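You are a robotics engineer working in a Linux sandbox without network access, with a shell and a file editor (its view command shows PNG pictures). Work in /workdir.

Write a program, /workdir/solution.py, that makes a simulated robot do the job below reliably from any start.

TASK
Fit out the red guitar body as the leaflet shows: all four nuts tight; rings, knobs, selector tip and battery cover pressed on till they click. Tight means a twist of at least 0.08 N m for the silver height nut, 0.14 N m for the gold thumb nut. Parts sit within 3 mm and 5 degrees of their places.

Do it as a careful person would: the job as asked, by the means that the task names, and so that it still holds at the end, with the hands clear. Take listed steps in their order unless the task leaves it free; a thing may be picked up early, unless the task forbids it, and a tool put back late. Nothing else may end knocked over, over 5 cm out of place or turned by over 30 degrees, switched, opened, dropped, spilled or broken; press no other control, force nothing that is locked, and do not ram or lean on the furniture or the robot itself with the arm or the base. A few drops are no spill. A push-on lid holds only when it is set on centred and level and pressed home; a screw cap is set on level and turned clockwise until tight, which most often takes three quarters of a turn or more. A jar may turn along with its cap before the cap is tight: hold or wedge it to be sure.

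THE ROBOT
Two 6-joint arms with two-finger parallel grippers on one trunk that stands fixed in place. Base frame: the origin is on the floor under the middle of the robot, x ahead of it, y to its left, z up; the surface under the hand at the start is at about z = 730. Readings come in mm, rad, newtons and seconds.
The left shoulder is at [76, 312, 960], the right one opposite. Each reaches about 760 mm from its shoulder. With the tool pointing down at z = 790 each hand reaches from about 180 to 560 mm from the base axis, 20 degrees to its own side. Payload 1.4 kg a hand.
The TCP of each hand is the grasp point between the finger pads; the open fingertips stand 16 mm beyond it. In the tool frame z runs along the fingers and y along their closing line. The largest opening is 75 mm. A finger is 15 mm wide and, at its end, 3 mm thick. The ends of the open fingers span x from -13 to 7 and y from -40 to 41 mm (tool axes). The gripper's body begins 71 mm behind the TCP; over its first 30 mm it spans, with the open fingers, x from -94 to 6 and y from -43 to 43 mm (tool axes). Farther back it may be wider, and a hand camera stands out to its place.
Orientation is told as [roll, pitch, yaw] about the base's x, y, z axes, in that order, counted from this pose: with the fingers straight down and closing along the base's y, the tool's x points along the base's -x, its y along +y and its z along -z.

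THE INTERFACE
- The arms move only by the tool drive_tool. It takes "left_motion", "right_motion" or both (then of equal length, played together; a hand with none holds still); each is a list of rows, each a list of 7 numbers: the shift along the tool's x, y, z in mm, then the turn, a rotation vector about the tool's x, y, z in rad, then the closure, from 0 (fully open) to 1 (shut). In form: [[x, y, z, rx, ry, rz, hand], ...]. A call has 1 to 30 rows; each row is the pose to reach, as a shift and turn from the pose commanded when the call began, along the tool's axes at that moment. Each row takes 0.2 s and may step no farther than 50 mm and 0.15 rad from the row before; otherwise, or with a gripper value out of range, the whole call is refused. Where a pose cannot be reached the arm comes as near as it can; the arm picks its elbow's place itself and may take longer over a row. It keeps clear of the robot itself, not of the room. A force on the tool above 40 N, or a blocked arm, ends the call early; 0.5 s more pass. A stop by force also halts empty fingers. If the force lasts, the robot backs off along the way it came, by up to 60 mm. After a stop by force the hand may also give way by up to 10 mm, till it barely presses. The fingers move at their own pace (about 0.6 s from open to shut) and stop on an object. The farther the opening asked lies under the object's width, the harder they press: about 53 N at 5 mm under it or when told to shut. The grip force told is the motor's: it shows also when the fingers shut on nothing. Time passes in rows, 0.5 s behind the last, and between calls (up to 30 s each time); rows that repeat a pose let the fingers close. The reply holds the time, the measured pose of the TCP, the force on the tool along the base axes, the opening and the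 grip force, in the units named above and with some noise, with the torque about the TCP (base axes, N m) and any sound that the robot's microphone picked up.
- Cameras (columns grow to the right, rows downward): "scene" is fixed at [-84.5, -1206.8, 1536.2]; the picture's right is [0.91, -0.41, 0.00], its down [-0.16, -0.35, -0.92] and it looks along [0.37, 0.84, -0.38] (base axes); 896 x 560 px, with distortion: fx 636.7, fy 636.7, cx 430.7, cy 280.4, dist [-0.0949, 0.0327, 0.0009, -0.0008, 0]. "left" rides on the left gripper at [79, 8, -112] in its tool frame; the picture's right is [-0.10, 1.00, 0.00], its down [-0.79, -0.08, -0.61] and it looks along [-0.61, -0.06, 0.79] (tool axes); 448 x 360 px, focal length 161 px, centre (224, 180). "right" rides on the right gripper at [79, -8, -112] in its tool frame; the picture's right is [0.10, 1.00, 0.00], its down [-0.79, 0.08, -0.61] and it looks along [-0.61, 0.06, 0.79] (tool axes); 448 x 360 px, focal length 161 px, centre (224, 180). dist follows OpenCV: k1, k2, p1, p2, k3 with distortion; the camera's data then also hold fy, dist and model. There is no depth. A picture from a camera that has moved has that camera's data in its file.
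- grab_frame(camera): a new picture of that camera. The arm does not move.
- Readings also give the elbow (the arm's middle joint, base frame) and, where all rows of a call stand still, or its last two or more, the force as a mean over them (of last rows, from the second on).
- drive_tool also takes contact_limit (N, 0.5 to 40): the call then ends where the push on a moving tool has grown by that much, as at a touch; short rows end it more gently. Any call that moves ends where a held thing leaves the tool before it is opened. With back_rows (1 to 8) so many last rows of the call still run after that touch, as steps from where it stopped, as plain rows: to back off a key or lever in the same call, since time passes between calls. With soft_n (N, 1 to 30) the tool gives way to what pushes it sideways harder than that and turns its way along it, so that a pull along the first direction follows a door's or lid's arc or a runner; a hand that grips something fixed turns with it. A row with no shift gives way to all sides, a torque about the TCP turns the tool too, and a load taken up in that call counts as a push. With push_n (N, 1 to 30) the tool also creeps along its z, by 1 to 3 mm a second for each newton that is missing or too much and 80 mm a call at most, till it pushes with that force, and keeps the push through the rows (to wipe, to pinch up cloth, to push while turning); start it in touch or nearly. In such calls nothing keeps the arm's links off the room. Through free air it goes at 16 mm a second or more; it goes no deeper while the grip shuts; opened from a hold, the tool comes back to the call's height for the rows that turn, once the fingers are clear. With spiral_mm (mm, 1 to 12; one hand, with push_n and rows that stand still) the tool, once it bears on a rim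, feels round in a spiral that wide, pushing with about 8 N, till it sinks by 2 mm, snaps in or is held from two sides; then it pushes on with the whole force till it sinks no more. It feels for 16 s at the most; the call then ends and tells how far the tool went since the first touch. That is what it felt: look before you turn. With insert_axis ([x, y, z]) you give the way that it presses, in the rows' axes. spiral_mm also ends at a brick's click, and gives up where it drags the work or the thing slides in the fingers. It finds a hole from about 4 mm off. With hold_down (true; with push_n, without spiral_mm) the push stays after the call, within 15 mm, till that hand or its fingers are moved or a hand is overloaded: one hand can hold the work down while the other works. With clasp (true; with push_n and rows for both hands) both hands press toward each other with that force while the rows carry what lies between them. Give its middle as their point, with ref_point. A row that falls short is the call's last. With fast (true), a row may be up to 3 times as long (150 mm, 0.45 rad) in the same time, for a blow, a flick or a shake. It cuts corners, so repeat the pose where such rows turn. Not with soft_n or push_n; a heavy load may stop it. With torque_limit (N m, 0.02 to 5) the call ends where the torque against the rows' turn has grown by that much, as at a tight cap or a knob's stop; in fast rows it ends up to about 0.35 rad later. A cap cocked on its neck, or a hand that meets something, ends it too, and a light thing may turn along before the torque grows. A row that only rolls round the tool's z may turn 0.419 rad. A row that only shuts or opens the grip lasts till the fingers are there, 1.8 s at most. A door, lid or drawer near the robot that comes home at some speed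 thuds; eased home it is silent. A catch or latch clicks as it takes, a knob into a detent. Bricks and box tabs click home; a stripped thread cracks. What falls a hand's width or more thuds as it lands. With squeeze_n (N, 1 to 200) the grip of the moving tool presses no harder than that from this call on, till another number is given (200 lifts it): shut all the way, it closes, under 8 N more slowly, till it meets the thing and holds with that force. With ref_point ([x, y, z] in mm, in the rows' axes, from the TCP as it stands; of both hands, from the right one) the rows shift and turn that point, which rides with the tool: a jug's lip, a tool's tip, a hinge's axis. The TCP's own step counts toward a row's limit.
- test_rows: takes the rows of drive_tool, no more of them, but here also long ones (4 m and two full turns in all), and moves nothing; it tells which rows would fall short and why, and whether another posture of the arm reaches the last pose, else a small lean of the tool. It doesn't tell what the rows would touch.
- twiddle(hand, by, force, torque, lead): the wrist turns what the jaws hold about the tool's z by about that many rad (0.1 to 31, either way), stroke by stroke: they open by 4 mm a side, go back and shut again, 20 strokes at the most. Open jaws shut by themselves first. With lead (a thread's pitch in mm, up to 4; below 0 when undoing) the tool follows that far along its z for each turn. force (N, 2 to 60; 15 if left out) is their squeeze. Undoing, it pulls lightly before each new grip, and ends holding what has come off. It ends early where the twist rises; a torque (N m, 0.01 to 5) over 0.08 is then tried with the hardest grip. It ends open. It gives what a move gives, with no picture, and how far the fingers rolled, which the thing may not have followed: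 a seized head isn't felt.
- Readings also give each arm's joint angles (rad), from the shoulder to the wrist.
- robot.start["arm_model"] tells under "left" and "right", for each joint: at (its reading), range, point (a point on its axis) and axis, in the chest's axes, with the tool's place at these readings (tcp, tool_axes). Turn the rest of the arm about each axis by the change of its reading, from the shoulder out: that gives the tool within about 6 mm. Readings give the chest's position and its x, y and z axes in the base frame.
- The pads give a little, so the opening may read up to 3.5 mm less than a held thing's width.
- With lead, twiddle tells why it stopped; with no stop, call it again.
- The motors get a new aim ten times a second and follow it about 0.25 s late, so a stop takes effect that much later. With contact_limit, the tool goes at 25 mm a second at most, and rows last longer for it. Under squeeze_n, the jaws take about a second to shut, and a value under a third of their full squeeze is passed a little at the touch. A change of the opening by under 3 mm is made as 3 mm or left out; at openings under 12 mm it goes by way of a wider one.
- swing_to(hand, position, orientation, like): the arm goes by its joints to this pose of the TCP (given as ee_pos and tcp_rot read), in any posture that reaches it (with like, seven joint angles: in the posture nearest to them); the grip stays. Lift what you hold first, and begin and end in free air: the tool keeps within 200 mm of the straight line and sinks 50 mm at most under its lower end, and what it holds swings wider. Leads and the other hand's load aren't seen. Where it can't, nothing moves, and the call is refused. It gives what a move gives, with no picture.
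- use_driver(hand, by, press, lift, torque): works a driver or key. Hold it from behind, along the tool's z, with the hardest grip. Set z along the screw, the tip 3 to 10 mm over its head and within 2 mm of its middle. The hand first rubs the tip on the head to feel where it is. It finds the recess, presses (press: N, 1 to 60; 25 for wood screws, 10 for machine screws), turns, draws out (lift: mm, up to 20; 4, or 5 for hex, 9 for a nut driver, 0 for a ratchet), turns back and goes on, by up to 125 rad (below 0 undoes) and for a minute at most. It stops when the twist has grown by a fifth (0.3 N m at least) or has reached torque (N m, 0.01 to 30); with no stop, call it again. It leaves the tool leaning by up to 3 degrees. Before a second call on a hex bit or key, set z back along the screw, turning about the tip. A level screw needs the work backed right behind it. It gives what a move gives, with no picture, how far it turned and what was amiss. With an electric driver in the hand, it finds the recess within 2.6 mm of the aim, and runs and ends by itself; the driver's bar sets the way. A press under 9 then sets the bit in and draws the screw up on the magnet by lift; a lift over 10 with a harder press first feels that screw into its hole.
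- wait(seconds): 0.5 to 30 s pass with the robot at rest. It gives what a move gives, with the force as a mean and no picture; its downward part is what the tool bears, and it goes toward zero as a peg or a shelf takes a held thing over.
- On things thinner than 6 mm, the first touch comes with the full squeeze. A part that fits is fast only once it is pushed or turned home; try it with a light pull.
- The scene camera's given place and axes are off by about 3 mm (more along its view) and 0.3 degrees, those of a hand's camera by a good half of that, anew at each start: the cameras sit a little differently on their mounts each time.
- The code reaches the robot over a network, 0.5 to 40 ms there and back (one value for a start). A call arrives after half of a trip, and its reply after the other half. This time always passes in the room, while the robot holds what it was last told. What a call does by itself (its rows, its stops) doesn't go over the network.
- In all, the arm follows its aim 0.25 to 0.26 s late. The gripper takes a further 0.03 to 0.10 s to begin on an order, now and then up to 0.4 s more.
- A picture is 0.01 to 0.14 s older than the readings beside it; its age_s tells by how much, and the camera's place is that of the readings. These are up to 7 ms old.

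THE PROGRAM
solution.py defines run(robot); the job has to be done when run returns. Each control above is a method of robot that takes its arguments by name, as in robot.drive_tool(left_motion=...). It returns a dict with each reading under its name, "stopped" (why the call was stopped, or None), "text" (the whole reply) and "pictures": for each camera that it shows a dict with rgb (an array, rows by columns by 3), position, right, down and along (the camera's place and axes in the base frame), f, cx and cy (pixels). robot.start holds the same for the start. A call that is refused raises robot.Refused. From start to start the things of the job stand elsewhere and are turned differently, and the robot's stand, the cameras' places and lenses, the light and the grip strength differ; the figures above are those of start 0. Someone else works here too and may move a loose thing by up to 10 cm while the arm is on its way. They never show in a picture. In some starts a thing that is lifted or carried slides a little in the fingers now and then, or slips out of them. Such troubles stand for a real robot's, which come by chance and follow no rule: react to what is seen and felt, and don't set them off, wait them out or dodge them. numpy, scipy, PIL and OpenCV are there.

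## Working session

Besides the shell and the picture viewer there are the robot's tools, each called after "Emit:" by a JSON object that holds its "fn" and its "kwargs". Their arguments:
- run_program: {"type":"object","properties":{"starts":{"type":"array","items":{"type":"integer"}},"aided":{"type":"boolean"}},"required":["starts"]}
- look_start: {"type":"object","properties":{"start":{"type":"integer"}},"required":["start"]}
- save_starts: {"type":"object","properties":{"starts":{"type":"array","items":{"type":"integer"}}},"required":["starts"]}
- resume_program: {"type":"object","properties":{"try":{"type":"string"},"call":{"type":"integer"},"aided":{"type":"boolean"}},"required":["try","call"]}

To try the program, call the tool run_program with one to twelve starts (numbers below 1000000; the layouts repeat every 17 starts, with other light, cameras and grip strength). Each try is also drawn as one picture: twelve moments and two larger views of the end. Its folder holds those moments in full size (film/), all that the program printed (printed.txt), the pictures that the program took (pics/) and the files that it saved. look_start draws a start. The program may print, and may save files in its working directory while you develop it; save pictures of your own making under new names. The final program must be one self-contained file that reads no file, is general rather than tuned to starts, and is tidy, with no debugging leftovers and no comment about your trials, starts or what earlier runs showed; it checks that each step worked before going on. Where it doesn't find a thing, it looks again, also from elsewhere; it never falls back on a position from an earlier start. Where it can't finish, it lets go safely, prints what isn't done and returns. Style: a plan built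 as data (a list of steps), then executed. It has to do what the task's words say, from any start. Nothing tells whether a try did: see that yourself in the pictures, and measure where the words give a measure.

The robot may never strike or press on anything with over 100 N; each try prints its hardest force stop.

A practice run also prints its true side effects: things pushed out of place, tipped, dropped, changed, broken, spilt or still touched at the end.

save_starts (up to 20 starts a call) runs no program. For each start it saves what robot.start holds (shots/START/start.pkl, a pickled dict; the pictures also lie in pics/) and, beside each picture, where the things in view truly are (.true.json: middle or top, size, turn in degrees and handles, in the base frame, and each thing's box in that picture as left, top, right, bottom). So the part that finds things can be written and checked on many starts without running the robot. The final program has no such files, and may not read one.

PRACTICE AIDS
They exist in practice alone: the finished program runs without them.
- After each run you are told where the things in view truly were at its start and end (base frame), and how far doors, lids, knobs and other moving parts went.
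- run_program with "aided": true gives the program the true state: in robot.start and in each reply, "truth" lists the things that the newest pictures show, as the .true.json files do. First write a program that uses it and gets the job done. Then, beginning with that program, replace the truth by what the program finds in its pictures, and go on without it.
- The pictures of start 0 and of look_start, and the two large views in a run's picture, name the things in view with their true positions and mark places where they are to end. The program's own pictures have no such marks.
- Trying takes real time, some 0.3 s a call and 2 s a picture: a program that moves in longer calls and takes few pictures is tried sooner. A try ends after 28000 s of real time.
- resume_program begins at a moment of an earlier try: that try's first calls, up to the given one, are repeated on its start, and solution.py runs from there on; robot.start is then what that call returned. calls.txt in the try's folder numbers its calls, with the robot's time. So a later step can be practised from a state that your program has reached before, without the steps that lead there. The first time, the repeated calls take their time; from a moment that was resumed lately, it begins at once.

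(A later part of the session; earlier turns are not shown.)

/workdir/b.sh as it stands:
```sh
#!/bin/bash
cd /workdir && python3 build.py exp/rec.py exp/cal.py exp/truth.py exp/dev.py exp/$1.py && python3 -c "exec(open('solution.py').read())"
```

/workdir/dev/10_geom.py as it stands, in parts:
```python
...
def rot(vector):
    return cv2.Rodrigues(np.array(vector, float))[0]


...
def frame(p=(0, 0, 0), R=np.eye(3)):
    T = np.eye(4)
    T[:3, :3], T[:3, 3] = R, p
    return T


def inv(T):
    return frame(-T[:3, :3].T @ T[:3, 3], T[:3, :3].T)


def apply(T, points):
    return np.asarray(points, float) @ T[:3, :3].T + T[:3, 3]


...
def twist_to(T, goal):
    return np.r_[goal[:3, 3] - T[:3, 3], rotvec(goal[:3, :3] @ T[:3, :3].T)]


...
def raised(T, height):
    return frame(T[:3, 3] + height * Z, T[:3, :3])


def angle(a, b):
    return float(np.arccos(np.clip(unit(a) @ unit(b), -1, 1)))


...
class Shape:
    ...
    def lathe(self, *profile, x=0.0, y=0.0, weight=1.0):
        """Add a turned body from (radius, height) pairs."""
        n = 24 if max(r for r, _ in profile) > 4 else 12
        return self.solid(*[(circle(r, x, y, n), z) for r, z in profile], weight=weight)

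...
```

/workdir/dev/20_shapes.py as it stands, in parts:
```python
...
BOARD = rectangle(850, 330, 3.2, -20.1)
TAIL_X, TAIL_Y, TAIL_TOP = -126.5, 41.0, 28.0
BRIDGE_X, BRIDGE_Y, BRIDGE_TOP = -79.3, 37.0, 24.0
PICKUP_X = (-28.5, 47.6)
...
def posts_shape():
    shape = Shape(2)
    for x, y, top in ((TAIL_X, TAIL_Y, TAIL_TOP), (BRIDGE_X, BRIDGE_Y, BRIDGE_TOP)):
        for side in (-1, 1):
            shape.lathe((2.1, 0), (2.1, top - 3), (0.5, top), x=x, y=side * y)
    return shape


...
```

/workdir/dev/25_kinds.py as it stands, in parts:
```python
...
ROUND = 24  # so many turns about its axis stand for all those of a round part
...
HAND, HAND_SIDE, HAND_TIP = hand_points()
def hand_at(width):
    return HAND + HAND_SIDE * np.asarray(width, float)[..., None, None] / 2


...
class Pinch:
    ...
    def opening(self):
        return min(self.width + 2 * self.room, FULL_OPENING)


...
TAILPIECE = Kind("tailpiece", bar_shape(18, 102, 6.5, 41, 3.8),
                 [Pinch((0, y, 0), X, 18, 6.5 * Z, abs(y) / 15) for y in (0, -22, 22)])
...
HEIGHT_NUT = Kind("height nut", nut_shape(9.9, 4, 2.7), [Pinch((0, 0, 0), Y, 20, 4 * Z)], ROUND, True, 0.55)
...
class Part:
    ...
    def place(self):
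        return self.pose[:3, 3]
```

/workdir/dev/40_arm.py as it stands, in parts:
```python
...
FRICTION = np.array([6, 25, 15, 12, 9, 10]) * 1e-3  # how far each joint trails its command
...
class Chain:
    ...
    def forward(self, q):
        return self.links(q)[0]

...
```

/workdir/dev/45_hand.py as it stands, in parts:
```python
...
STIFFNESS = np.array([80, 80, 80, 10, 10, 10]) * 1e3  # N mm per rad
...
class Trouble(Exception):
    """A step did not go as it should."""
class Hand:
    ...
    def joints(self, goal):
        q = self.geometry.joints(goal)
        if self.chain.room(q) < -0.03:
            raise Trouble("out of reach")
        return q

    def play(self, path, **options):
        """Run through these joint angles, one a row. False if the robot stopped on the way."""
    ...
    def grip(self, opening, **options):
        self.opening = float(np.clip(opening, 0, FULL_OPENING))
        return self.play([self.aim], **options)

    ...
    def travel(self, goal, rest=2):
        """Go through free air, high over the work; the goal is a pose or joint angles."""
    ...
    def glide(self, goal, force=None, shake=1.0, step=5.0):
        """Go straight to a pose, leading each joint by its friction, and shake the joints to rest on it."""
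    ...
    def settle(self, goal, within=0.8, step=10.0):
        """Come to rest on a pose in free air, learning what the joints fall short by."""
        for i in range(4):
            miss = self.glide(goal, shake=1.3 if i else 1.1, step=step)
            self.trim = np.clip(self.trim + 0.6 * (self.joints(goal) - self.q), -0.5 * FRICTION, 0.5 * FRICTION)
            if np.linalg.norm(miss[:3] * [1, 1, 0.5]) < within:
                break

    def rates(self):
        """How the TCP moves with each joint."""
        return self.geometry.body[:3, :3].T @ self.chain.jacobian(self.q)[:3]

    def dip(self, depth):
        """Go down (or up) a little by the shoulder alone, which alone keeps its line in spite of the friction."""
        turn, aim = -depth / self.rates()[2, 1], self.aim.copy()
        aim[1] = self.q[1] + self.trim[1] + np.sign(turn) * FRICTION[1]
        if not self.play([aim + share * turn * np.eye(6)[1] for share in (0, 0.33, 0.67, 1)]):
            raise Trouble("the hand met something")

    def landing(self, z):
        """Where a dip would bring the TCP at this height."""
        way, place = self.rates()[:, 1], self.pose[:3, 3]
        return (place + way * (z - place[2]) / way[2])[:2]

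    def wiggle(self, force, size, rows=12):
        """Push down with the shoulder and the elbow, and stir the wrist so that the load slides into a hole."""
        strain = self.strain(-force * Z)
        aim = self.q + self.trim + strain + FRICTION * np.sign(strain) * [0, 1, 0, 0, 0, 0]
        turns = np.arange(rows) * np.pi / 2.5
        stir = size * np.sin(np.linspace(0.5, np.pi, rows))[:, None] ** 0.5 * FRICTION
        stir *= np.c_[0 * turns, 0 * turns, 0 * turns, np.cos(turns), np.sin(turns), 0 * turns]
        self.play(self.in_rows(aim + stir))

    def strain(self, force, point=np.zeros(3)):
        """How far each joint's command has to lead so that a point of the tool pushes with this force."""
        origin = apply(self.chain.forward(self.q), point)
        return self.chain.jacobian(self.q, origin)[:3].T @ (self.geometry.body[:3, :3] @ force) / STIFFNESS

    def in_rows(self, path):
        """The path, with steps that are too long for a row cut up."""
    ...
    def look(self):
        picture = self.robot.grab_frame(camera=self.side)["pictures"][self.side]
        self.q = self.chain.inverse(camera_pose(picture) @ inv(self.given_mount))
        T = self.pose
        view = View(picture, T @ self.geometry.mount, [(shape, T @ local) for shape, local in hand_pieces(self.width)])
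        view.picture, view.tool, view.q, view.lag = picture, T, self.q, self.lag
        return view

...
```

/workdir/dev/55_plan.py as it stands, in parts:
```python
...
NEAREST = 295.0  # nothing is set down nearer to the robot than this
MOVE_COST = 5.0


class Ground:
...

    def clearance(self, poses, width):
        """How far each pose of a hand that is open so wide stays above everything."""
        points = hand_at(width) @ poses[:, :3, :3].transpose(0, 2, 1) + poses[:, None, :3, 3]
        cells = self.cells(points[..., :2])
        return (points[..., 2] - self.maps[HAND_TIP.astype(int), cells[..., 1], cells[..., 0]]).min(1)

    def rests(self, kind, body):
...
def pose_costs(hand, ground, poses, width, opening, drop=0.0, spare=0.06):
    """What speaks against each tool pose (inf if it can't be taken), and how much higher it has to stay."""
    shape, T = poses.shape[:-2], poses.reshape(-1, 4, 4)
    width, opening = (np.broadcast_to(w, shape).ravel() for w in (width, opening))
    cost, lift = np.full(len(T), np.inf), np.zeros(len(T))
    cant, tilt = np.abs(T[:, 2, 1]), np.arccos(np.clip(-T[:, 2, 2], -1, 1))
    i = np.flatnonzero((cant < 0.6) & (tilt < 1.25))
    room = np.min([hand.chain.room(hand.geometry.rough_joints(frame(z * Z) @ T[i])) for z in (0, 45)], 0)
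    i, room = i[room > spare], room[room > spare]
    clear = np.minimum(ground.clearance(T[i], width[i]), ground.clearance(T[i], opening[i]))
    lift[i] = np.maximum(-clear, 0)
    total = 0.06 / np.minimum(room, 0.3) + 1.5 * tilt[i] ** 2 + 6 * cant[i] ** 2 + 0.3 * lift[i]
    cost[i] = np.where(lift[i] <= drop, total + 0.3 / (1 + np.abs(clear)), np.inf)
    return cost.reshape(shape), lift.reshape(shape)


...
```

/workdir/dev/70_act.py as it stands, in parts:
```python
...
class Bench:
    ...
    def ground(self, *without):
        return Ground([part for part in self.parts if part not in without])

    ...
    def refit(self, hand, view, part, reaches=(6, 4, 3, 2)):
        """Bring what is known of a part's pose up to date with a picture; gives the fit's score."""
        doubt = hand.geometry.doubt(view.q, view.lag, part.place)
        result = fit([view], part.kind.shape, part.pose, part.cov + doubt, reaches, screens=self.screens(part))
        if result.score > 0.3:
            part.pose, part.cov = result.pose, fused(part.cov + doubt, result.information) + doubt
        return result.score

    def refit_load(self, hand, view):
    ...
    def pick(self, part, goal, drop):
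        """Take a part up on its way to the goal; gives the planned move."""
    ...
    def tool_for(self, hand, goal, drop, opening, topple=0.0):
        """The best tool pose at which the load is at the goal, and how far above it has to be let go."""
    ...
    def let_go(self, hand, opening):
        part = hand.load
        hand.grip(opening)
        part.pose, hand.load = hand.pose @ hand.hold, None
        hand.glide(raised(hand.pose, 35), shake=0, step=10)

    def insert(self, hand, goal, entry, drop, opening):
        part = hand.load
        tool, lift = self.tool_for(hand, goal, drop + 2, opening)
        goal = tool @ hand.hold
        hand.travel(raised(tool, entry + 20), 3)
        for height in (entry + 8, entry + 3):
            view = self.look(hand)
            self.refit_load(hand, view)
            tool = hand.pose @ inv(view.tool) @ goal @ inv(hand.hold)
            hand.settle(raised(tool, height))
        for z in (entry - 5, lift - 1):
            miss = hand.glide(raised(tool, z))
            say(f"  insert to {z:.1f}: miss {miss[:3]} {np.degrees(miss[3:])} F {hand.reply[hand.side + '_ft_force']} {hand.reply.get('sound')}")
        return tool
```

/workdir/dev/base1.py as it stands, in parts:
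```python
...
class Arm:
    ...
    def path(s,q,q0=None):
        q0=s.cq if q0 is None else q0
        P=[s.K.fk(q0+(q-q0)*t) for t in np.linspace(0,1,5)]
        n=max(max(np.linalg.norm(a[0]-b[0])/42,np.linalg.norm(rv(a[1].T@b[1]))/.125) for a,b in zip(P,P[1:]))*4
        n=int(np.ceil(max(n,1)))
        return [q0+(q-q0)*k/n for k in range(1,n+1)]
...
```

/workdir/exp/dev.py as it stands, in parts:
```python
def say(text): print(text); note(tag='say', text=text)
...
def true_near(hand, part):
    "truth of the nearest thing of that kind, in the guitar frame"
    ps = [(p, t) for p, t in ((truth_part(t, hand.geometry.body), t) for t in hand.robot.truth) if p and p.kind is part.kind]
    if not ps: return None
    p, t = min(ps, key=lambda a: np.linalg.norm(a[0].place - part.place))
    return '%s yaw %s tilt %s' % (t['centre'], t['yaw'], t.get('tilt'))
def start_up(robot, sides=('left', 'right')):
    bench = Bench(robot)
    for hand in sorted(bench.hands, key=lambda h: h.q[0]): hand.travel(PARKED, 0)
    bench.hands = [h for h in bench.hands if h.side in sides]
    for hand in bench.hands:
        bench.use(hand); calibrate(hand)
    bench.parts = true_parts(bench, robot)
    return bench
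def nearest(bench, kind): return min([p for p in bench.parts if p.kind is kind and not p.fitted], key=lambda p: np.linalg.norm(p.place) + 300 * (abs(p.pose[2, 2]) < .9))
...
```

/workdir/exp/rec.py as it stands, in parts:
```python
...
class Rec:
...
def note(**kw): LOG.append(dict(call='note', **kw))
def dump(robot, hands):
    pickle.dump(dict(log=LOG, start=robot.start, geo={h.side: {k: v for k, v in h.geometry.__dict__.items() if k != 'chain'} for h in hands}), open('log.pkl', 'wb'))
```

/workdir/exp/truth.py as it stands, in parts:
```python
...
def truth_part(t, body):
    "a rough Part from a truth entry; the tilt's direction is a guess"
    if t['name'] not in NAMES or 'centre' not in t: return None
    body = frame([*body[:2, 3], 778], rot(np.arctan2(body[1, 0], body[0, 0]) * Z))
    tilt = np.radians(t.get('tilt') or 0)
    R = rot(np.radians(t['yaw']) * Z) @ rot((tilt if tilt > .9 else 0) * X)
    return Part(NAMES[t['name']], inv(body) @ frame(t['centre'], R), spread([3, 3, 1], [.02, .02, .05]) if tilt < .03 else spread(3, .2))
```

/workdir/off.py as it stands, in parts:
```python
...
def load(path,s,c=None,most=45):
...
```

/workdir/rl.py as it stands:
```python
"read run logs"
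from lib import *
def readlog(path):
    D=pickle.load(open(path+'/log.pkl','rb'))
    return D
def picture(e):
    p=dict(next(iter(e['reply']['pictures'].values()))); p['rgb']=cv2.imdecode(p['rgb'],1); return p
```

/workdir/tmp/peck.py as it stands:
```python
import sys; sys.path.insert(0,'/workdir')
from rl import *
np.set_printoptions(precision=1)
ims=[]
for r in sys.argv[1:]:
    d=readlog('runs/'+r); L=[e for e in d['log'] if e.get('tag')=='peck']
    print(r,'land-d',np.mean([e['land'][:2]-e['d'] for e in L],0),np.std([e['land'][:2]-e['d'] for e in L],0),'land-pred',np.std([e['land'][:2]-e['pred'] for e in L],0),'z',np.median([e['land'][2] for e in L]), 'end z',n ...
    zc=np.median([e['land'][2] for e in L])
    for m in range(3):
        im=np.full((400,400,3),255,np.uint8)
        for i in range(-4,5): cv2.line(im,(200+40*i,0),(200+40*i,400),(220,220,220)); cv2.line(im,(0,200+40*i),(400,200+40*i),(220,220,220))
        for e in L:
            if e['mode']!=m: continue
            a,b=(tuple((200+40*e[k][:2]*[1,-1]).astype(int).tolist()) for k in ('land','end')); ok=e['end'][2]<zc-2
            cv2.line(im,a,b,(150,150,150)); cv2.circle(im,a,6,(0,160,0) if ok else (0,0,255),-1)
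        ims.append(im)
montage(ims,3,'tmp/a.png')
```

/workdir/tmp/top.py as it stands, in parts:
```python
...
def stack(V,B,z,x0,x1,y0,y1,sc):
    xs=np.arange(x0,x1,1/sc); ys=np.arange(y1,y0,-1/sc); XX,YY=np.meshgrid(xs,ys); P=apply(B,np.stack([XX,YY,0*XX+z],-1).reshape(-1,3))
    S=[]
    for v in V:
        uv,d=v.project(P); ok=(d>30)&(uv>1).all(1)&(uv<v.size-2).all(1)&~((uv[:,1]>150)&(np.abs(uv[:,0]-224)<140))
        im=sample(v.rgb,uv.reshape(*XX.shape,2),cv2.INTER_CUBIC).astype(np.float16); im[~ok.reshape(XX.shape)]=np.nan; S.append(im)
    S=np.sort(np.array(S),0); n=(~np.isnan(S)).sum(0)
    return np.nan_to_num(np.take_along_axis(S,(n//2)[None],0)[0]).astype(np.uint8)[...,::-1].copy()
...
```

Emit:
{"fn": "run_program", "kwargs": {"starts": [16,4,9], "aided": true}}

```text
start 16: the program ran to its end; ended at 47 s after 27 calls; force stops 0; side effects: none; picture: runs/015_start16/film.png
truly, at the start (base frame, mm): black guitar pickup middle [414.0, 262.0, 755.0], turned -58.0 degrees; silver guitar pickup middle [436.0, 195.0, 755.0], turned -90.0 degrees; silver guitar bridge middle [549.0, 120.0, 747.0], turned -90.0 degrees; gold tailpiece middle [436.0, 122.0, 748.0], turned -90.0 degrees; silver control plate middle [506.0, -478.0, 758.0], turned -61.0 degrees; pickup selector middle [411.0, -570.0, 746.0], turned -59.0 degrees; blue preamp battery middle [525.0, -355.0, 750.0], turned 22.0 degrees; cream pickup ring middle [605.0, 330.0, 742.0], turned 78.0 degrees; cream pickup ring middle [598.0, 200.0, 746.0], turned -24.0 degrees; silver height nut middle [280.0, 334.0, 734.0], turned 75.0 degrees; gold thumb nut middle [346.0, 218.0, 748.0], turned -21.0 degrees; silver height nut middle [286.0, 115.0, 746.0], turned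 -169.0 degrees; gold thumb nut middle [284.0, -79.0, 748.0], turned 118.0 degrees; black control knob middle [425.0, -315.0, 750.0], turned -141.0 degrees; black control knob middle [269.0, -418.0, 738.0], turned 18.0 degrees; orange selector tip middle [469.0, -547.0, 736.0], turned -68.0 degrees
truly, at the end (base frame, mm): black guitar pickup middle [414.0, 262.0, 755.0], turned -58.0 degrees; silver guitar pickup middle [436.0, 195.0, 755.0], turned -90.0 degrees; silver guitar bridge middle [549.0, 120.0, 747.0], turned -90.0 degrees; gold tailpiece middle [436.0, 122.0, 748.0], turned -90.0 degrees; silver control plate middle [506.0, -478.0, 758.0], turned -61.0 degrees; pickup selector middle [411.0, -570.0, 746.0], turned -59.0 degrees; blue preamp battery middle [525.0, -355.0, 750.0], turned 22.0 degrees; cream pickup ring middle [605.0, 330.0, 742.0], turned 78.0 degrees; cream pickup ring middle [598.0, 200.0, 746.0], turned -24.0 degrees; silver height nut middle [280.0, 334.0, 734.0], turned 75.0 degrees; gold thumb nut middle [346.0, 218.0, 748.0], turned -21.0 degrees; silver height nut middle [286.0, 115.0, 746.0], turned -169.0 degrees; gold thumb nut middle [284.0, -79.0, 748.0], turned 118.0 degrees; black control knob middle [425.0, -315.0, 750.0], turned -141.0 degrees; black control knob middle [269.0, -418.0, 738.0], turned 18.0 degrees; orange selector tip middle [469.0, -547.0, 736.0], turned -68.0 degrees
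  hover score 0.75
  hover score 0.78
  hover score 0.69
Traceback (most recent call last):
  File "solution.py", line 1342, in run
    move = bench.pick(part, goal, drop)
  File "solution.py", line 1226, in pick
    hand.settle(raised(move.tool, 20), 1.2)
    ~~~~~~~~~~~^^^^^^^^^^^^^^^^^^^^^^^^^^^^
  File "solution.py", line 867, in settle
    miss = self.glide(goal, shake=1.3 if i else 1.1, step=step)
  File "solution.py", line 861, in glide
    raise Trouble("the hand met something")
<run_path>.Trouble: the hand met something

start 4: the program ran to its end; ended at 33 s after 19 calls; force stops 0; side effects: none; picture: runs/015_start4/film.png
truly, at the start (base frame, mm): black guitar pickup middle [531.0, 351.0, 755.0], turned -18.0 degrees; silver guitar pickup middle [536.0, 245.0, 755.0], turned -90.0 degrees; silver guitar bridge middle [724.0, 11.0, 735.0], turned -3.0 degrees; gold tailpiece middle [536.0, 172.0, 748.0], turned -90.0 degrees; silver control plate middle [518.0, -421.0, 758.0], turned 91.0 degrees; pickup selector middle [494.0, -277.0, 763.0], turned 73.0 degrees; blue preamp battery middle [363.0, -38.0, 738.0], turned -81.0 degrees; cream pickup ring middle [630.0, 362.0, 746.0], turned 49.0 degrees; cream pickup ring middle [653.0, 174.0, 746.0], turned -115.0 degrees; silver height nut middle [362.0, 246.0, 734.0], turned 109.0 degrees; gold thumb nut middle [388.0, 72.0, 748.0], turned -131.0 degrees; silver height nut middle [410.0, 248.0, 746.0], turned -166.0 degrees; gold thumb nut middle [403.0, 330.0, 748.0], turned 64.0 degrees; black control knob middle [737.0, -301.0, 740.0], turned -79.0 degrees; black control knob middle [549.0, -260.0, 750.0], turned -167.0 degrees; orange selector tip middle [421.0, -251.0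, 748.0], turned 177.0 degrees
truly, at the end (base frame, mm): silver guitar pickup middle [536.0, 245.0, 755.0], turned -90.0 degrees; gold tailpiece middle [536.0, 172.0, 748.0], turned -90.0 degrees; silver control plate middle [518.0, -421.0, 758.0], turned 91.0 degrees; pickup selector middle [494.0, -277.0, 763.0], turned 73.0 degrees; blue preamp battery middle [363.0, -38.0, 738.0], turned -81.0 degrees; cream pickup ring middle [653.0, 174.0, 746.0], turned -115.0 degrees; silver height nut middle [362.0, 246.0, 734.0], turned 109.0 degrees; gold thumb nut middle [388.0, 72.0, 748.0], turned -131.0 degrees; silver height nut middle [410.0, 248.0, 746.0], turned -166.0 degrees; black control knob middle [737.0, -301.0, 740.0], turned -79.0 degrees; black control knob middle [549.0, -260.0, 750.0], turned -167.0 degrees; orange selector tip middle [421.0, -251.0, 748.0], turned 177.0 degrees; black battery cover middle [659.0, -345.0, 751.0], turned 96.0 degrees; red travel guitar body middle [567.0, -58.0, 773.0], turned -90.0 degrees; travel guitar work board middle [546.0, -60.0, 746.0], turned -90.0 degrees; purple jack plug middle [740.0, 222.0, 736.0], turned -180.0 degrees
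Traceback (most recent call last):
  File "solution.py", line 1342, in run
    move = bench.pick(part, goal, drop)
  File "solution.py", line 1216, in pick
    raise Trouble(f"no way was found to take the {part.kind.name}")
<run_path>.Trouble: no way was found to take the height nut

start 9: the program ran to its end; ended at 569 s after 282 calls; force stops 0; side effects: guitar wheel0 is still touched; picture: runs/015_start9/film.png
truly, at the start (base frame, mm): black guitar pickup middle [436.0, 425.0, 755.0], turned -90.0 degrees; silver guitar pickup middle [439.0, 356.0, 755.0], turned -123.0 degrees; silver guitar bridge middle [505.0, 451.0, 747.0], turned -16.0 degrees; gold tailpiece middle [295.0, 455.0, 748.0], turned 21.0 degrees; silver control plate middle [615.0, -261.0, 754.0], turned 120.0 degrees; pickup selector middle [579.0, -341.0, 763.0], turned 171.0 degrees; blue preamp battery middle [455.0, -304.0, 750.0], turned 83.0 degrees; cream pickup ring middle [604.0, 371.0, 747.0], turned -128.0 degrees; silver height nut middle [282.0, 169.0, 746.0], turned -36.0 degrees; gold thumb nut middle [263.0, 77.0, 740.0], turned -82.0 degrees; silver height nut middle [435.0, 273.0, 746.0], turned -15.0 degrees; gold thumb nut middle [623.0, 240.0, 736.0], turned 94.0 degrees; black control knob middle [337.0, -161.0, 750.0], turned 9.0 degrees; black control knob middle [492.0, -206.0, 750.0], turned 88.0 degrees; orange selector tip middle [455.0, -225.0, 748.0], turned 124.0 degrees; black battery cover middle [405.0, -380.0, 748.0], turned 8.0 degrees
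truly, at the end (base frame, mm): black guitar pickup middle [436.0, 425.0, 755.0], turned -90.0 degrees; silver guitar pickup middle [439.0, 356.0, 755.0], turned -123.0 degrees; gold tailpiece middle [295.0, 455.0, 748.0], turned 21.0 degrees; silver control plate middle [615.0, -261.0, 754.0], turned 120.0 degrees; pickup selector middle [579.0, -341.0, 763.0], turned 171.0 degrees; blue preamp battery middle [455.0, -304.0, 750.0], turned 83.0 degrees; cream pickup ring middle [629.0, 476.0, 742.0], turned -103.0 degrees; cream pickup ring middle [604.0, 371.0, 747.0], turned -128.0 degrees; silver height nut middle [501.0, 123.0, 813.0], turned 97.0 degrees; gold thumb nut middle [263.0, 77.0, 740.0], turned -82.0 degrees; silver height nut middle [435.0, 273.0, 746.0], turned -15.0 degrees; black control knob middle [337.0, -161.0, 750.0], turned 9.0 degrees; black control knob middle [492.0, -206.0, 750.0], turned 88.0 degrees; orange selector tip middle [455.0, -225.0, 748.0], turned 124.0 degrees; black battery cover middle [405.0, -380.0, 748.0], turned 8.0 degrees; red travel guitar body middle [467.0, 42.0, 773.0], turned -90.0 degrees
  hover score 0.69
  hover score 0.74
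  left cost 2.1 tilt 0.00 final True miss [ 0.2  0.5 -1. ] width 18.4 of 20
tilt 0.00 cam -0.002198462818266483
[503.0, 123.0, 813.0] yaw 107.0 tilt 0
[501.0, 124.0, 809.0] yaw 98.0 tilt 2
[501.0, 123.0, 813.0] yaw 97.0 tilt 2
```

```bash
cd /workdir && python3 tmp/peck.py 015_start9; python3 - <<'E'
import sys; sys.path.insert(0,'/workdir')
from rl import *
d=readlog('runs/015_start16'); e=[e for e in d['log'] if e['call']=='drive_tool'][-1]; print([l for l in e['reply']['text'].split('\n') if not l.startswith(('right','chest','head'))])
d=readlog('runs/015_start9'); print([ (e['n'],e['reply'].get('sound'), e['reply']['stopped']) for e in d['log'] if 'reply' in e and (e['reply'].get('sound') or e['reply'].get('stopped'))]); print(d['log'][30]['reply'].keys())
E
```

```text
015_start9 land-d [0.6 0. ] [0.9 0.7] land-pred [0.5 0.5] z 14.27923249889983 end z [ 2.  2.  2.  4.  6.  6.  8.  8.  8.  9.  9.  9. 10. 10. 10. 10. 10. 11. 11. 12. 13. 13. 13. 13. 13. 13. 13. 13. 13. 13. 13. 13. 13. 13. 13. 13. 13. 13. 13. 13. 13. 13. 13. 13. 13. 13. 13. 13. 14.
 14. 14. 14. 14. 14. 14. 14. 14. 14. 14. 14.]
['t: 46.2', 'left_ee_pos: [278.7, 107.2, 801.7]', 'left_tcp_rot: [-0.028, -0.391, -0.178]', 'left_ft_force: [1.4, 0.3, 2.6]', 'left_wrist_torque: [0.07, 0.09, -0.08]', 'left_width: 36.0', 'left_finger_force: 0.1', 'left_joint angles: [0.752, 0.176, 0.0, 2.419, 0.201, 1.756, 0.536]', 'left_elbow: [108.1, 255.0, 1219.8]', "left hand out of reach, approached as far as the arm can: row 1 (row 1: the arm would meet the robot's body; short by 8.0 mm and 0.017 rad)", "left joints allow a turn about the tool's z of: [1.92, -1.571]"]
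[]Traceback (most recent call last):
  File "<stdin>", line 4, in <module>
KeyError: 'reply'
```

View /workdir/tmp/a.png

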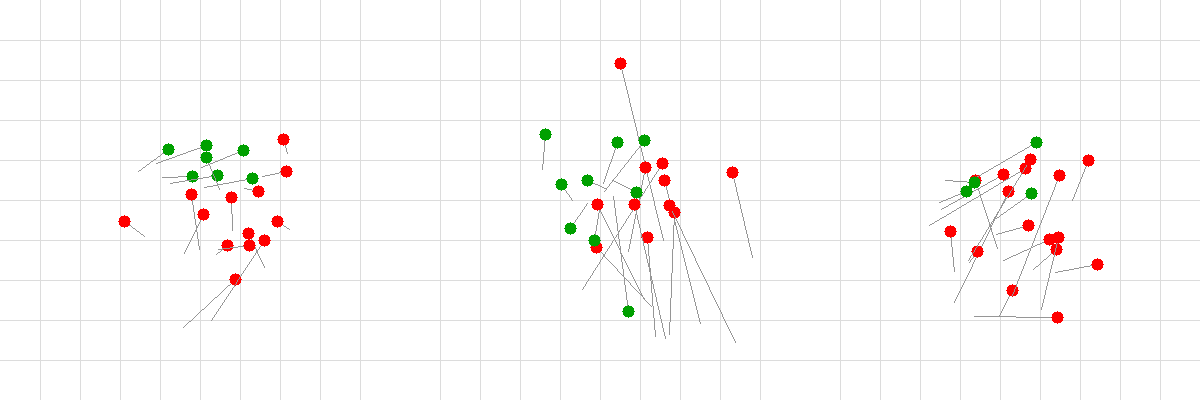

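```bash
cd /workdir
python3 - <<'E'
p='/workdir/dev/20_shapes.py'; s=open(p).read()
s=s.replace("-126.5, 41.0, 28.0","-126.5, 41.0, 25.0").replace("-79.3, 37.0, 24.0","-79.3, 37.0, 21.0")
s=s.replace("shape.lathe((2.1, 0), (2.1, top - 3), (0.5, top), x=x, y=side * y)","shape.lathe((2.2, 0), (2.2, top - 1.5), (1, top), x=x, y=side * y)")
open(p,'w').write(s)
p='/workdir/dev/55_plan.py'; s=open(p).read()
s=s.replace('''    def clearance(self, poses, width):
        """How far each pose of a hand that is open so wide stays above everything."""
        points = hand_at(width) @ poses[:, :3, :3].transpose(0, 2, 1) + poses[:, None, :3, 3]
        cells = self.cells(points[..., :2])
        return (points[..., 2] - self.maps[HAND_TIP.astype(int), cells[..., 1], cells[..., 0]]).min(1)
''','''    def clearance(self, poses, width, body):
        """How far each pose of a hand that is open so wide stays above everything; -inf at the trunk."""
        points = hand_at(width) @ poses[:, :3, :3].transpose(0, 2, 1) + poses[:, None, :3, 3]
        cells = self.cells(points[..., :2])
        above = (points[..., 2] - self.maps[HAND_TIP.astype(int), cells[..., 1], cells[..., 0]]).min(1)
        return np.where((points @ body[0, :3]).min(1) + body[0, 3] > TRUNK_X, above, -np.inf)
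''')
s=s.replace("np.minimum(ground.clearance(T[i], width[i]), ground.clearance(T[i], opening[i]))","np.min([ground.clearance(T[i], w[i], hand.geometry.body) for w in (width, opening)], 0)")
s=s.replace("MOVE_COST = 5.0\n","TRUNK_X = 165.0  # the hands stay farther ahead than this\nMOVE_COST = 5.0\n")
s+='''

def plan_stroke(hands, ground, nut):
    """The hand, the tool's first pose and the angle of the best stroke that turns a nut clockwise."""
    g, best = nut.kind.grasps, (np.inf, None)
    tools = (frame(nut.place) @ nut.kind.alike[:ROUND])[::-1, None] @ g.poses
    for hand in hands:
        cost = pose_costs(hand, ground, tools, g.width, g.width + 2 * NUT_ROOM, spare=0.08)[0]
        worst = cost
        for steps in range(1, ROUND // 2 + 1):
            worst = np.maximum(worst, np.roll(cost, -steps, 0))
            total = worst + 1.5 * g.cost + 12 / steps
            if total.min() < best[0]:
                best = (total.min(), (hand, tools[np.unravel_index(total.argmin(), total.shape)], 2 * np.pi * steps / ROUND))
    return best[1]
'''
s=s.replace("MOVE_COST = 5.0\n","MOVE_COST = 5.0\nNUT_ROOM = 6.0  # how far each finger stands off a nut between strokes\n")
open(p,'w').write(s)

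p='/workdir/dev/45_hand.py'; s=open(p).read()
s=s.replace("def wiggle(self, force, size, rows=12):","def wiggle(self, force=2.0, size=3.0, rows=12):")
a=s.index('    def landing('); b=s.index('    def wiggle(')
s=s[:a]+'''    def over(self, goal, height):
        """The pose from which a dip by this height ends on the goal."""
        way = self.rates()[:, 1]
        return frame(goal[:3, 3] + way * height / way[2], goal[:3, :3])

    def circle(self, start, centre, turn, force=0.0, **options):
        """Turn the tool about the upright line through the centre, from the start pose."""
        n = int(np.ceil(abs(turn) / 0.11))
        about = [frame(centre, rot(t * Z)) @ frame(-centre) for t in np.linspace(0, turn, n + 1)]
        line = np.array([self.joints(T @ start) for T in about])
        path = line + FRICTION * np.clip(np.gradient(line, axis=0) / 0.004, -1, 1) + self.trim
        if force:
            path += [self.strain(-force * Z, apply(inv(start), centre), q) for q in line]
        return self.play(self.in_rows(path), **options)

'''+s[b:]
s=s.replace('''    def strain(self, force, point=np.zeros(3)):
        """How far each joint's command has to lead so that a point of the tool pushes with this force."""
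        origin = apply(self.chain.forward(self.q), point)
        return self.chain.jacobian(self.q, origin)[:3].T @ (self.geometry.body[:3, :3] @ force) / STIFFNESS
''','''    def strain(self, force, point=None, q=None):
        """How far each joint's command has to lead so that a point of the tool pushes with this force."""
        q = self.q if q is None else q
        point = point if point is not None else np.zeros(3) if self.load is None else self.hold[:3, 3]
        jacobian = self.chain.jacobian(q, apply(self.chain.forward(q), point))[:3]
        return jacobian.T @ (self.geometry.body[:3, :3] @ force) / STIFFNESS

    def press(self, force, point=None):
        """Push straight down with a force that grows and fades; gives the pose under the full force."""
        rest, strain = self.q + self.trim, self.strain(-force * Z, point)
        self.play(self.in_rows([rest + strain * s for s in (*np.linspace(0, 1, 7)[1:], 1, 1)]))
        pose, heard = self.pose, self.reply["text"]
        note(tag='press', e=self.aim - self.q, strain=strain)
        self.play(self.in_rows([self.q + self.trim + strain * s for s in (0.7, 0.35, 0, 0)]))
        return pose, heard
''')
open(p,'w').write(s)

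p='/workdir/dev/70_act.py'; s=open(p).read()
a=s.index('    def insert(')
s=s[:a]+'''    def insert(self, hand, goal, entry, drop, opening, base=None):
        """Bring the load over its place and feel it in; entry is how far above the goal it first may touch."""
        tool, lift = self.tool_for(hand, goal if base is None else base.pose @ goal, drop + 2, opening)
        turned = tool @ hand.hold if base is None else inv(base.pose) @ tool @ hand.hold
        hand.travel(raised(tool, entry + 22), 3)
        for height in (entry + 10, None):
            view = self.look(hand)
            self.refit_load(hand, view)
            if base is not None:
                self.refit(hand, view, base, (4, 3, 2))
            tool = hand.pose @ inv(view.tool) @ (turned if base is None else base.pose @ turned) @ inv(hand.hold)
            if height:
                hand.settle(raised(tool, height), 2)
        self.peck(hand, tool, entry)
        here = hand.pose
        tool[:2, 3] = here[:2, 3]
        miss = hand.glide(raised(tool, lift - 1.5))
        say(f"  down: miss {miss[:3]} {np.degrees(miss[3:])} F {hand.reply[hand.side + '_ft_force']} lift {lift:.1f}")
        return tool

    def peck(self, hand, tool, entry):
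        """Dab the load on the rim, each time where the hole most likely is, until it sinks in."""
        grid = np.stack(np.meshgrid(*[np.arange(-5, 5.1, 0.25)] * 2), -1)
        far = (grid ** 2).sum(-1)
        belief = np.exp(-far / (2 * 1.1 ** 2)) + 0.05 * np.exp(-far / (2 * 2.5 ** 2))
        top, sunk = entry, max(entry - 5, 0.45 * entry)
        for attempt in range(16):
            offset = grid.reshape(-1, 2)[cv2.GaussianBlur(belief, (0, 0), 3).argmax()]
            hand.settle(hand.over(frame(tool[:3, 3] + [*offset, top], tool[:3, :3]), 5), 1.3)
            hand.dip(hand.pose[2, 3] - tool[2, 3] - top + 2.5)
            landed = now = twist_to(tool, hand.pose)
            for _ in range(3):
                before = now[2]
                hand.wiggle()
                now = twist_to(tool, hand.pose)
                if now[2] < sunk or before - now[2] < 1:
                    break
            say(f"  peck {attempt} aim {offset} landed {landed[:3]} now {now[:3]}")
            if now[2] < sunk:
                return
            belief *= 1 - 0.85 * np.exp(-(((grid - landed[:2]) ** 2).sum(-1) / 1.2 ** 2) ** 2)
            top = now[2] + 0.5
            hand.glide(raised(hand.pose, 6), shake=0)
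        raise Trouble(f"the {hand.load.kind.name} did not go in")
'''
open(p,'w').write(s)
E
cat > exp/m3.py <<'E'
def extra(text): return ' | '.join(l for l in text.split('\n') if not l.startswith(('left_', 'right_', 'chest', 'head', 't:', 'left joints', 'right joints')))
def run(robot):
    robot = Rec(robot); bench = None
    try:
        bench = start_up(robot, ('left',)); h = bench.hands[0]
        for kind, at, entry, drop, sq in ((TAILPIECE, (TAIL_X, 0, 8), 23.5, 6, 0), (HEIGHT_NUT, (BRIDGE_X, -BRIDGE_Y, 10), 15, 2, 10), (HEIGHT_NUT, (BRIDGE_X, BRIDGE_Y, 10), 15, 2, 30)):
            part = nearest(bench, kind); say(kind.name); goal = frame(at)
            move = bench.pick(part, goal, drop)
            tool = bench.insert(h, goal, entry, drop, move.pinch.opening)
            z = (h.pose @ h.hold)[2, 3]
            bench.let_go(h, move.pinch.opening); part.fitted = True; part.pose = frame([*at[:2], z])
            h.look(); say('%.1f %s' % (z, true_near(h, part)))
            if not sq: continue
            for stroke in range(6):
                _, T, turn = plan_stroke([h], bench.ground(part), part)
                h.opening = 32.
                if stroke == 0 or np.linalg.norm(twist_to(T, T0)[3:]) > .01: h.glide(raised(h.pose, 25), shake=0, step=10); h.travel(raised(T, 25), 0)
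                else: h.circle(raised(frame(part.place, rot(-turn * Z)) @ frame(-part.place) @ T, 2), part.place, turn)
                T0 = T; h.settle(T, 1.2); h.grip(0, squeeze_n=sq); out = []
                for k in range(4):
                    S = frame(part.place, rot(-turn * k / 4 * Z)) @ frame(-part.place) @ T
                    h.circle(S, part.place, -turn / 4, 2.); r = h.reply; h.look()
                    tr = [t for t in robot.truth if t['name'] == 'silver height nut' and t['centre'][2] > 770]; tr = min(tr, key=lambda t: np.linalg.norm(truth_part(t, h.geometry.body).place - part.place)) if tr else dict(centre=[0, 0, 0], yaw=0)
                    out.append('z%.1f e6 %.0f Tz %.2f y%d/%d%s' % (h.pose[2, 3] - T[2, 3] + part.place[2], (h.aim - h.q)[5] * 1e3, r['left_wrist_torque'][2], tr['yaw'], tr['centre'][2], extra(r['text'])))
                say('%d tilt %.2f turn %.1f w %.1f: ' % (stroke, angle(T[:3, 2], -Z), turn, h.width) + '; '.join(out))
                part.pose = frame([*at[:2], max(5, tr['centre'][2] - 779)])
                h.grip(32, squeeze_n=200)
            h.glide(raised(h.pose, 30), shake=0, step=10)
    except Exception:
        traceback.print_exc()
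    dump(robot, bench.hands)
E
./b.sh m3
```

```text
(no output)
```

Emit:
{"fn": "run_program", "kwargs": {"starts": [9], "aided": true}}

```text
start 9: the program ran to its end; ended at 470 s after 264 calls; force stops 0; side effects: none; picture: runs/016_start9/film.png
truly, at the start (base frame, mm): black guitar pickup middle [436.0, 425.0, 755.0], turned -90.0 degrees; silver guitar pickup middle [439.0, 356.0, 755.0], turned -123.0 degrees; silver guitar bridge middle [505.0, 451.0, 747.0], turned -16.0 degrees; gold tailpiece middle [295.0, 455.0, 748.0], turned 21.0 degrees; silver control plate middle [615.0, -261.0, 754.0], turned 120.0 degrees; pickup selector middle [579.0, -341.0, 763.0], turned 171.0 degrees; blue preamp battery middle [455.0, -304.0, 750.0], turned 83.0 degrees; cream pickup ring middle [604.0, 371.0, 747.0], turned -128.0 degrees; silver height nut middle [282.0, 169.0, 746.0], turned -36.0 degrees; gold thumb nut middle [263.0, 77.0, 740.0], turned -82.0 degrees; silver height nut middle [435.0, 273.0, 746.0], turned -15.0 degrees; gold thumb nut middle [623.0, 240.0, 736.0], turned 94.0 degrees; black control knob middle [337.0, -161.0, 750.0], turned 9.0 degrees; black control knob middle [492.0, -206.0, 750.0], turned 88.0 degrees; orange selector tip middle [455.0, -225.0, 748.0], turned 124.0 degrees; black battery cover middle [405.0, -380.0, 748.0], turned 8.0 degrees
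truly, at the end (base frame, mm): gold tailpiece middle [466.0, 170.0, 787.0], turned 90.0 degrees; silver control plate middle [615.0, -261.0, 754.0], turned 120.0 degrees; pickup selector middle [579.0, -341.0, 763.0], turned 171.0 degrees; blue preamp battery middle [455.0, -304.0, 750.0], turned 83.0 degrees; silver height nut middle [428.0, 123.0, 787.0], turned -81.0 degrees; gold thumb nut middle [263.0, 77.0, 740.0], turned -82.0 degrees; silver height nut middle [502.0, 124.0, 786.0], turned 54.0 degrees; gold thumb nut middle [623.0, 240.0, 736.0], turned 94.0 degrees; black control knob middle [337.0, -161.0, 750.0], turned 9.0 degrees; black control knob middle [492.0, -206.0, 750.0], turned 88.0 degrees; orange selector tip middle [455.0, -225.0, 748.0], turned 124.0 degrees; black battery cover middle [405.0, -380.0, 748.0], turned 8.0 degrees; red travel guitar body middle [466.0, 42.0, 773.0], turned -90.0 degrees; travel guitar work board middle [446.0, 40.0, 746.0], turned -90.0 degrees; purple jack plug middle [640.0, 322.0, 736.0], turned -180.0 degrees; travel guitar leaflet middle [794.0, 42.0, 863.0], turned -80.0 degrees
 hover score 0.67
  hover score 0.66
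  left cost 2.1 tilt 0.01 final True miss [-0.6 -1.1 -1.4] width 18.6 of 20
  peck 0 aim [0. 0.] landed [-0.3 -1.1 13. ] now [-0.7 -0.5  8.7]
  down: miss [0.3 0.3 2.2] [ 0.3 -0.3  0.1] F [-2.2, 1.1, -0.1] lift 0.0
11.0 [429.0, 123.0, 789.0] yaw -89.0 tilt 0
0 tilt 0.00 turn 3.1 w 18.4: z10.5 e6 -18 Tz 0.04 y-127/789; z10.5 e6 -29 Tz 0.07 y-171/789; z11.0 e6 -28 Tz 0.05 y144/789; z10.8 e6 -32 Tz 0.03 y99/789
1 tilt 0.00 turn 3.1 w 18.2: z9.7 e6 -31 Tz 0.08 y54/788; z9.6 e6 -24 Tz 0.08 y9/788; z10.4 e6 -23 Tz 0.06 y-36/788; z10.1 e6 -35 Tz 0.01 y-80/788
2 tilt 0.00 turn 3.1 w 18.2: z7.9 e6 -29 Tz 0.05 y-126/788; z7.8 e6 -27 Tz 0.08 y-171/788; z8.2 e6 -29 Tz 0.05 y144/788; z8.0 e6 -30 Tz 0.04 y99/788
3 tilt 0.00 turn 3.1 w 18.2: z8.5 e6 -29 Tz 0.05 y55/788; z8.4 e6 -28 Tz 0.04 y9/788; z9.3 e6 -25 Tz 0.05 y-36/787; z9.0 e6 -36 Tz 0.07 y-80/787
4 tilt 0.00 turn 3.1 w 18.0: z7.4 e6 -28 Tz 0.04 y-125/787; z7.4 e6 -23 Tz 0.06 y-170/787; z7.9 e6 -16 Tz 0.04 y144/787; z7.7 e6 -26 Tz 0.05 y100/787
5 tilt 0.00 turn 3.1 w 18.4: z7.0 e6 -29 Tz 0.08 y55/787; z6.9 e6 -20 Tz 0.07 y9/787; z7.4 e6 -28 Tz 0.07 y-36/787; z7.2 e6 -25 Tz 0.06 y-81/787
height nut
  hover score 0.88
  left cost 2.1 tilt 0.00 final True miss [-0.7  1.5  0.2] width 18.0 of 20
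  peck 0 aim [0. 0.] landed [ 0.3 -0.4 15.2] now [-0.1 -0.5 14.7]
  peck 1 aim [-0.5  0.8] landed [ 0.  -0.  14.9] now [ 0.1 -0.1 14.6]
  peck 2 aim [-0.8  1. ] landed [-0.4  0.6 14.4] now [-1.6  0.8  9. ]
  down: miss [1.1 0.6 0.9] [ 0.3 -0.1  0. ] F [0.6, -0.7, -1.9] lift 0.0
10.0 [503.0, 123.0, 789.0] yaw 53.0 tilt 0
0 tilt 0.13 turn 3.1 w 17.8: z7.8 e6 -15 Tz 0.09 y8/789; z8.0 e6 -28 Tz 0.06 y-36/789; z8.5 e6 -29 Tz 0.08 y-81/789; z8.5 e6 -28 Tz 0.05 y-126/788
1 tilt 0.13 turn 3.1 w 17.8: z6.8 e6 -27 Tz 0.03 y-171/788; z6.9 e6 -39 Tz 0.12 y145/788; z7.4 e6 -36 Tz 0.15 y100/788; z7.6 e6 -40 Tz 0.15 y55/788
2 tilt 0.13 turn 3.1 w 18.0: z8.2 e6 -28 Tz 0.05 y10/788; z8.4 e6 -29 Tz 0.07 y-35/788; z8.7 e6 -33 Tz 0.06 y-80/788; z8.9 e6 -34 Tz 0.03 y-125/788
3 tilt 0.13 turn 3.1 w 17.8: z7.0 e6 -31 Tz 0.06 y-170/788; z7.4 e6 -31 Tz 0.06 y145/788; z7.9 e6 -33 Tz 0.08 y100/787; z7.7 e6 -31 Tz 0.03 y55/787
4 tilt 0.13 turn 3.1 w 18.0: z6.3 e6 -32 Tz 0.04 y10/787; z6.5 e6 -32 Tz 0.05 y-35/787; z6.8 e6 -30 Tz 0.04 y-80/787; z6.7 e6 -33 Tz 0.06 y-125/787
5 tilt 0.13 turn 3.1 w 17.8: z7.0 e6 -32 Tz 0.06 y-170/787; z7.1 e6 -30 Tz 0.05 y145/787; z7.7 e6 -32 Tz 0.02 y100/787; z7.5 e6 -23 Tz 0.07 y54/786
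```

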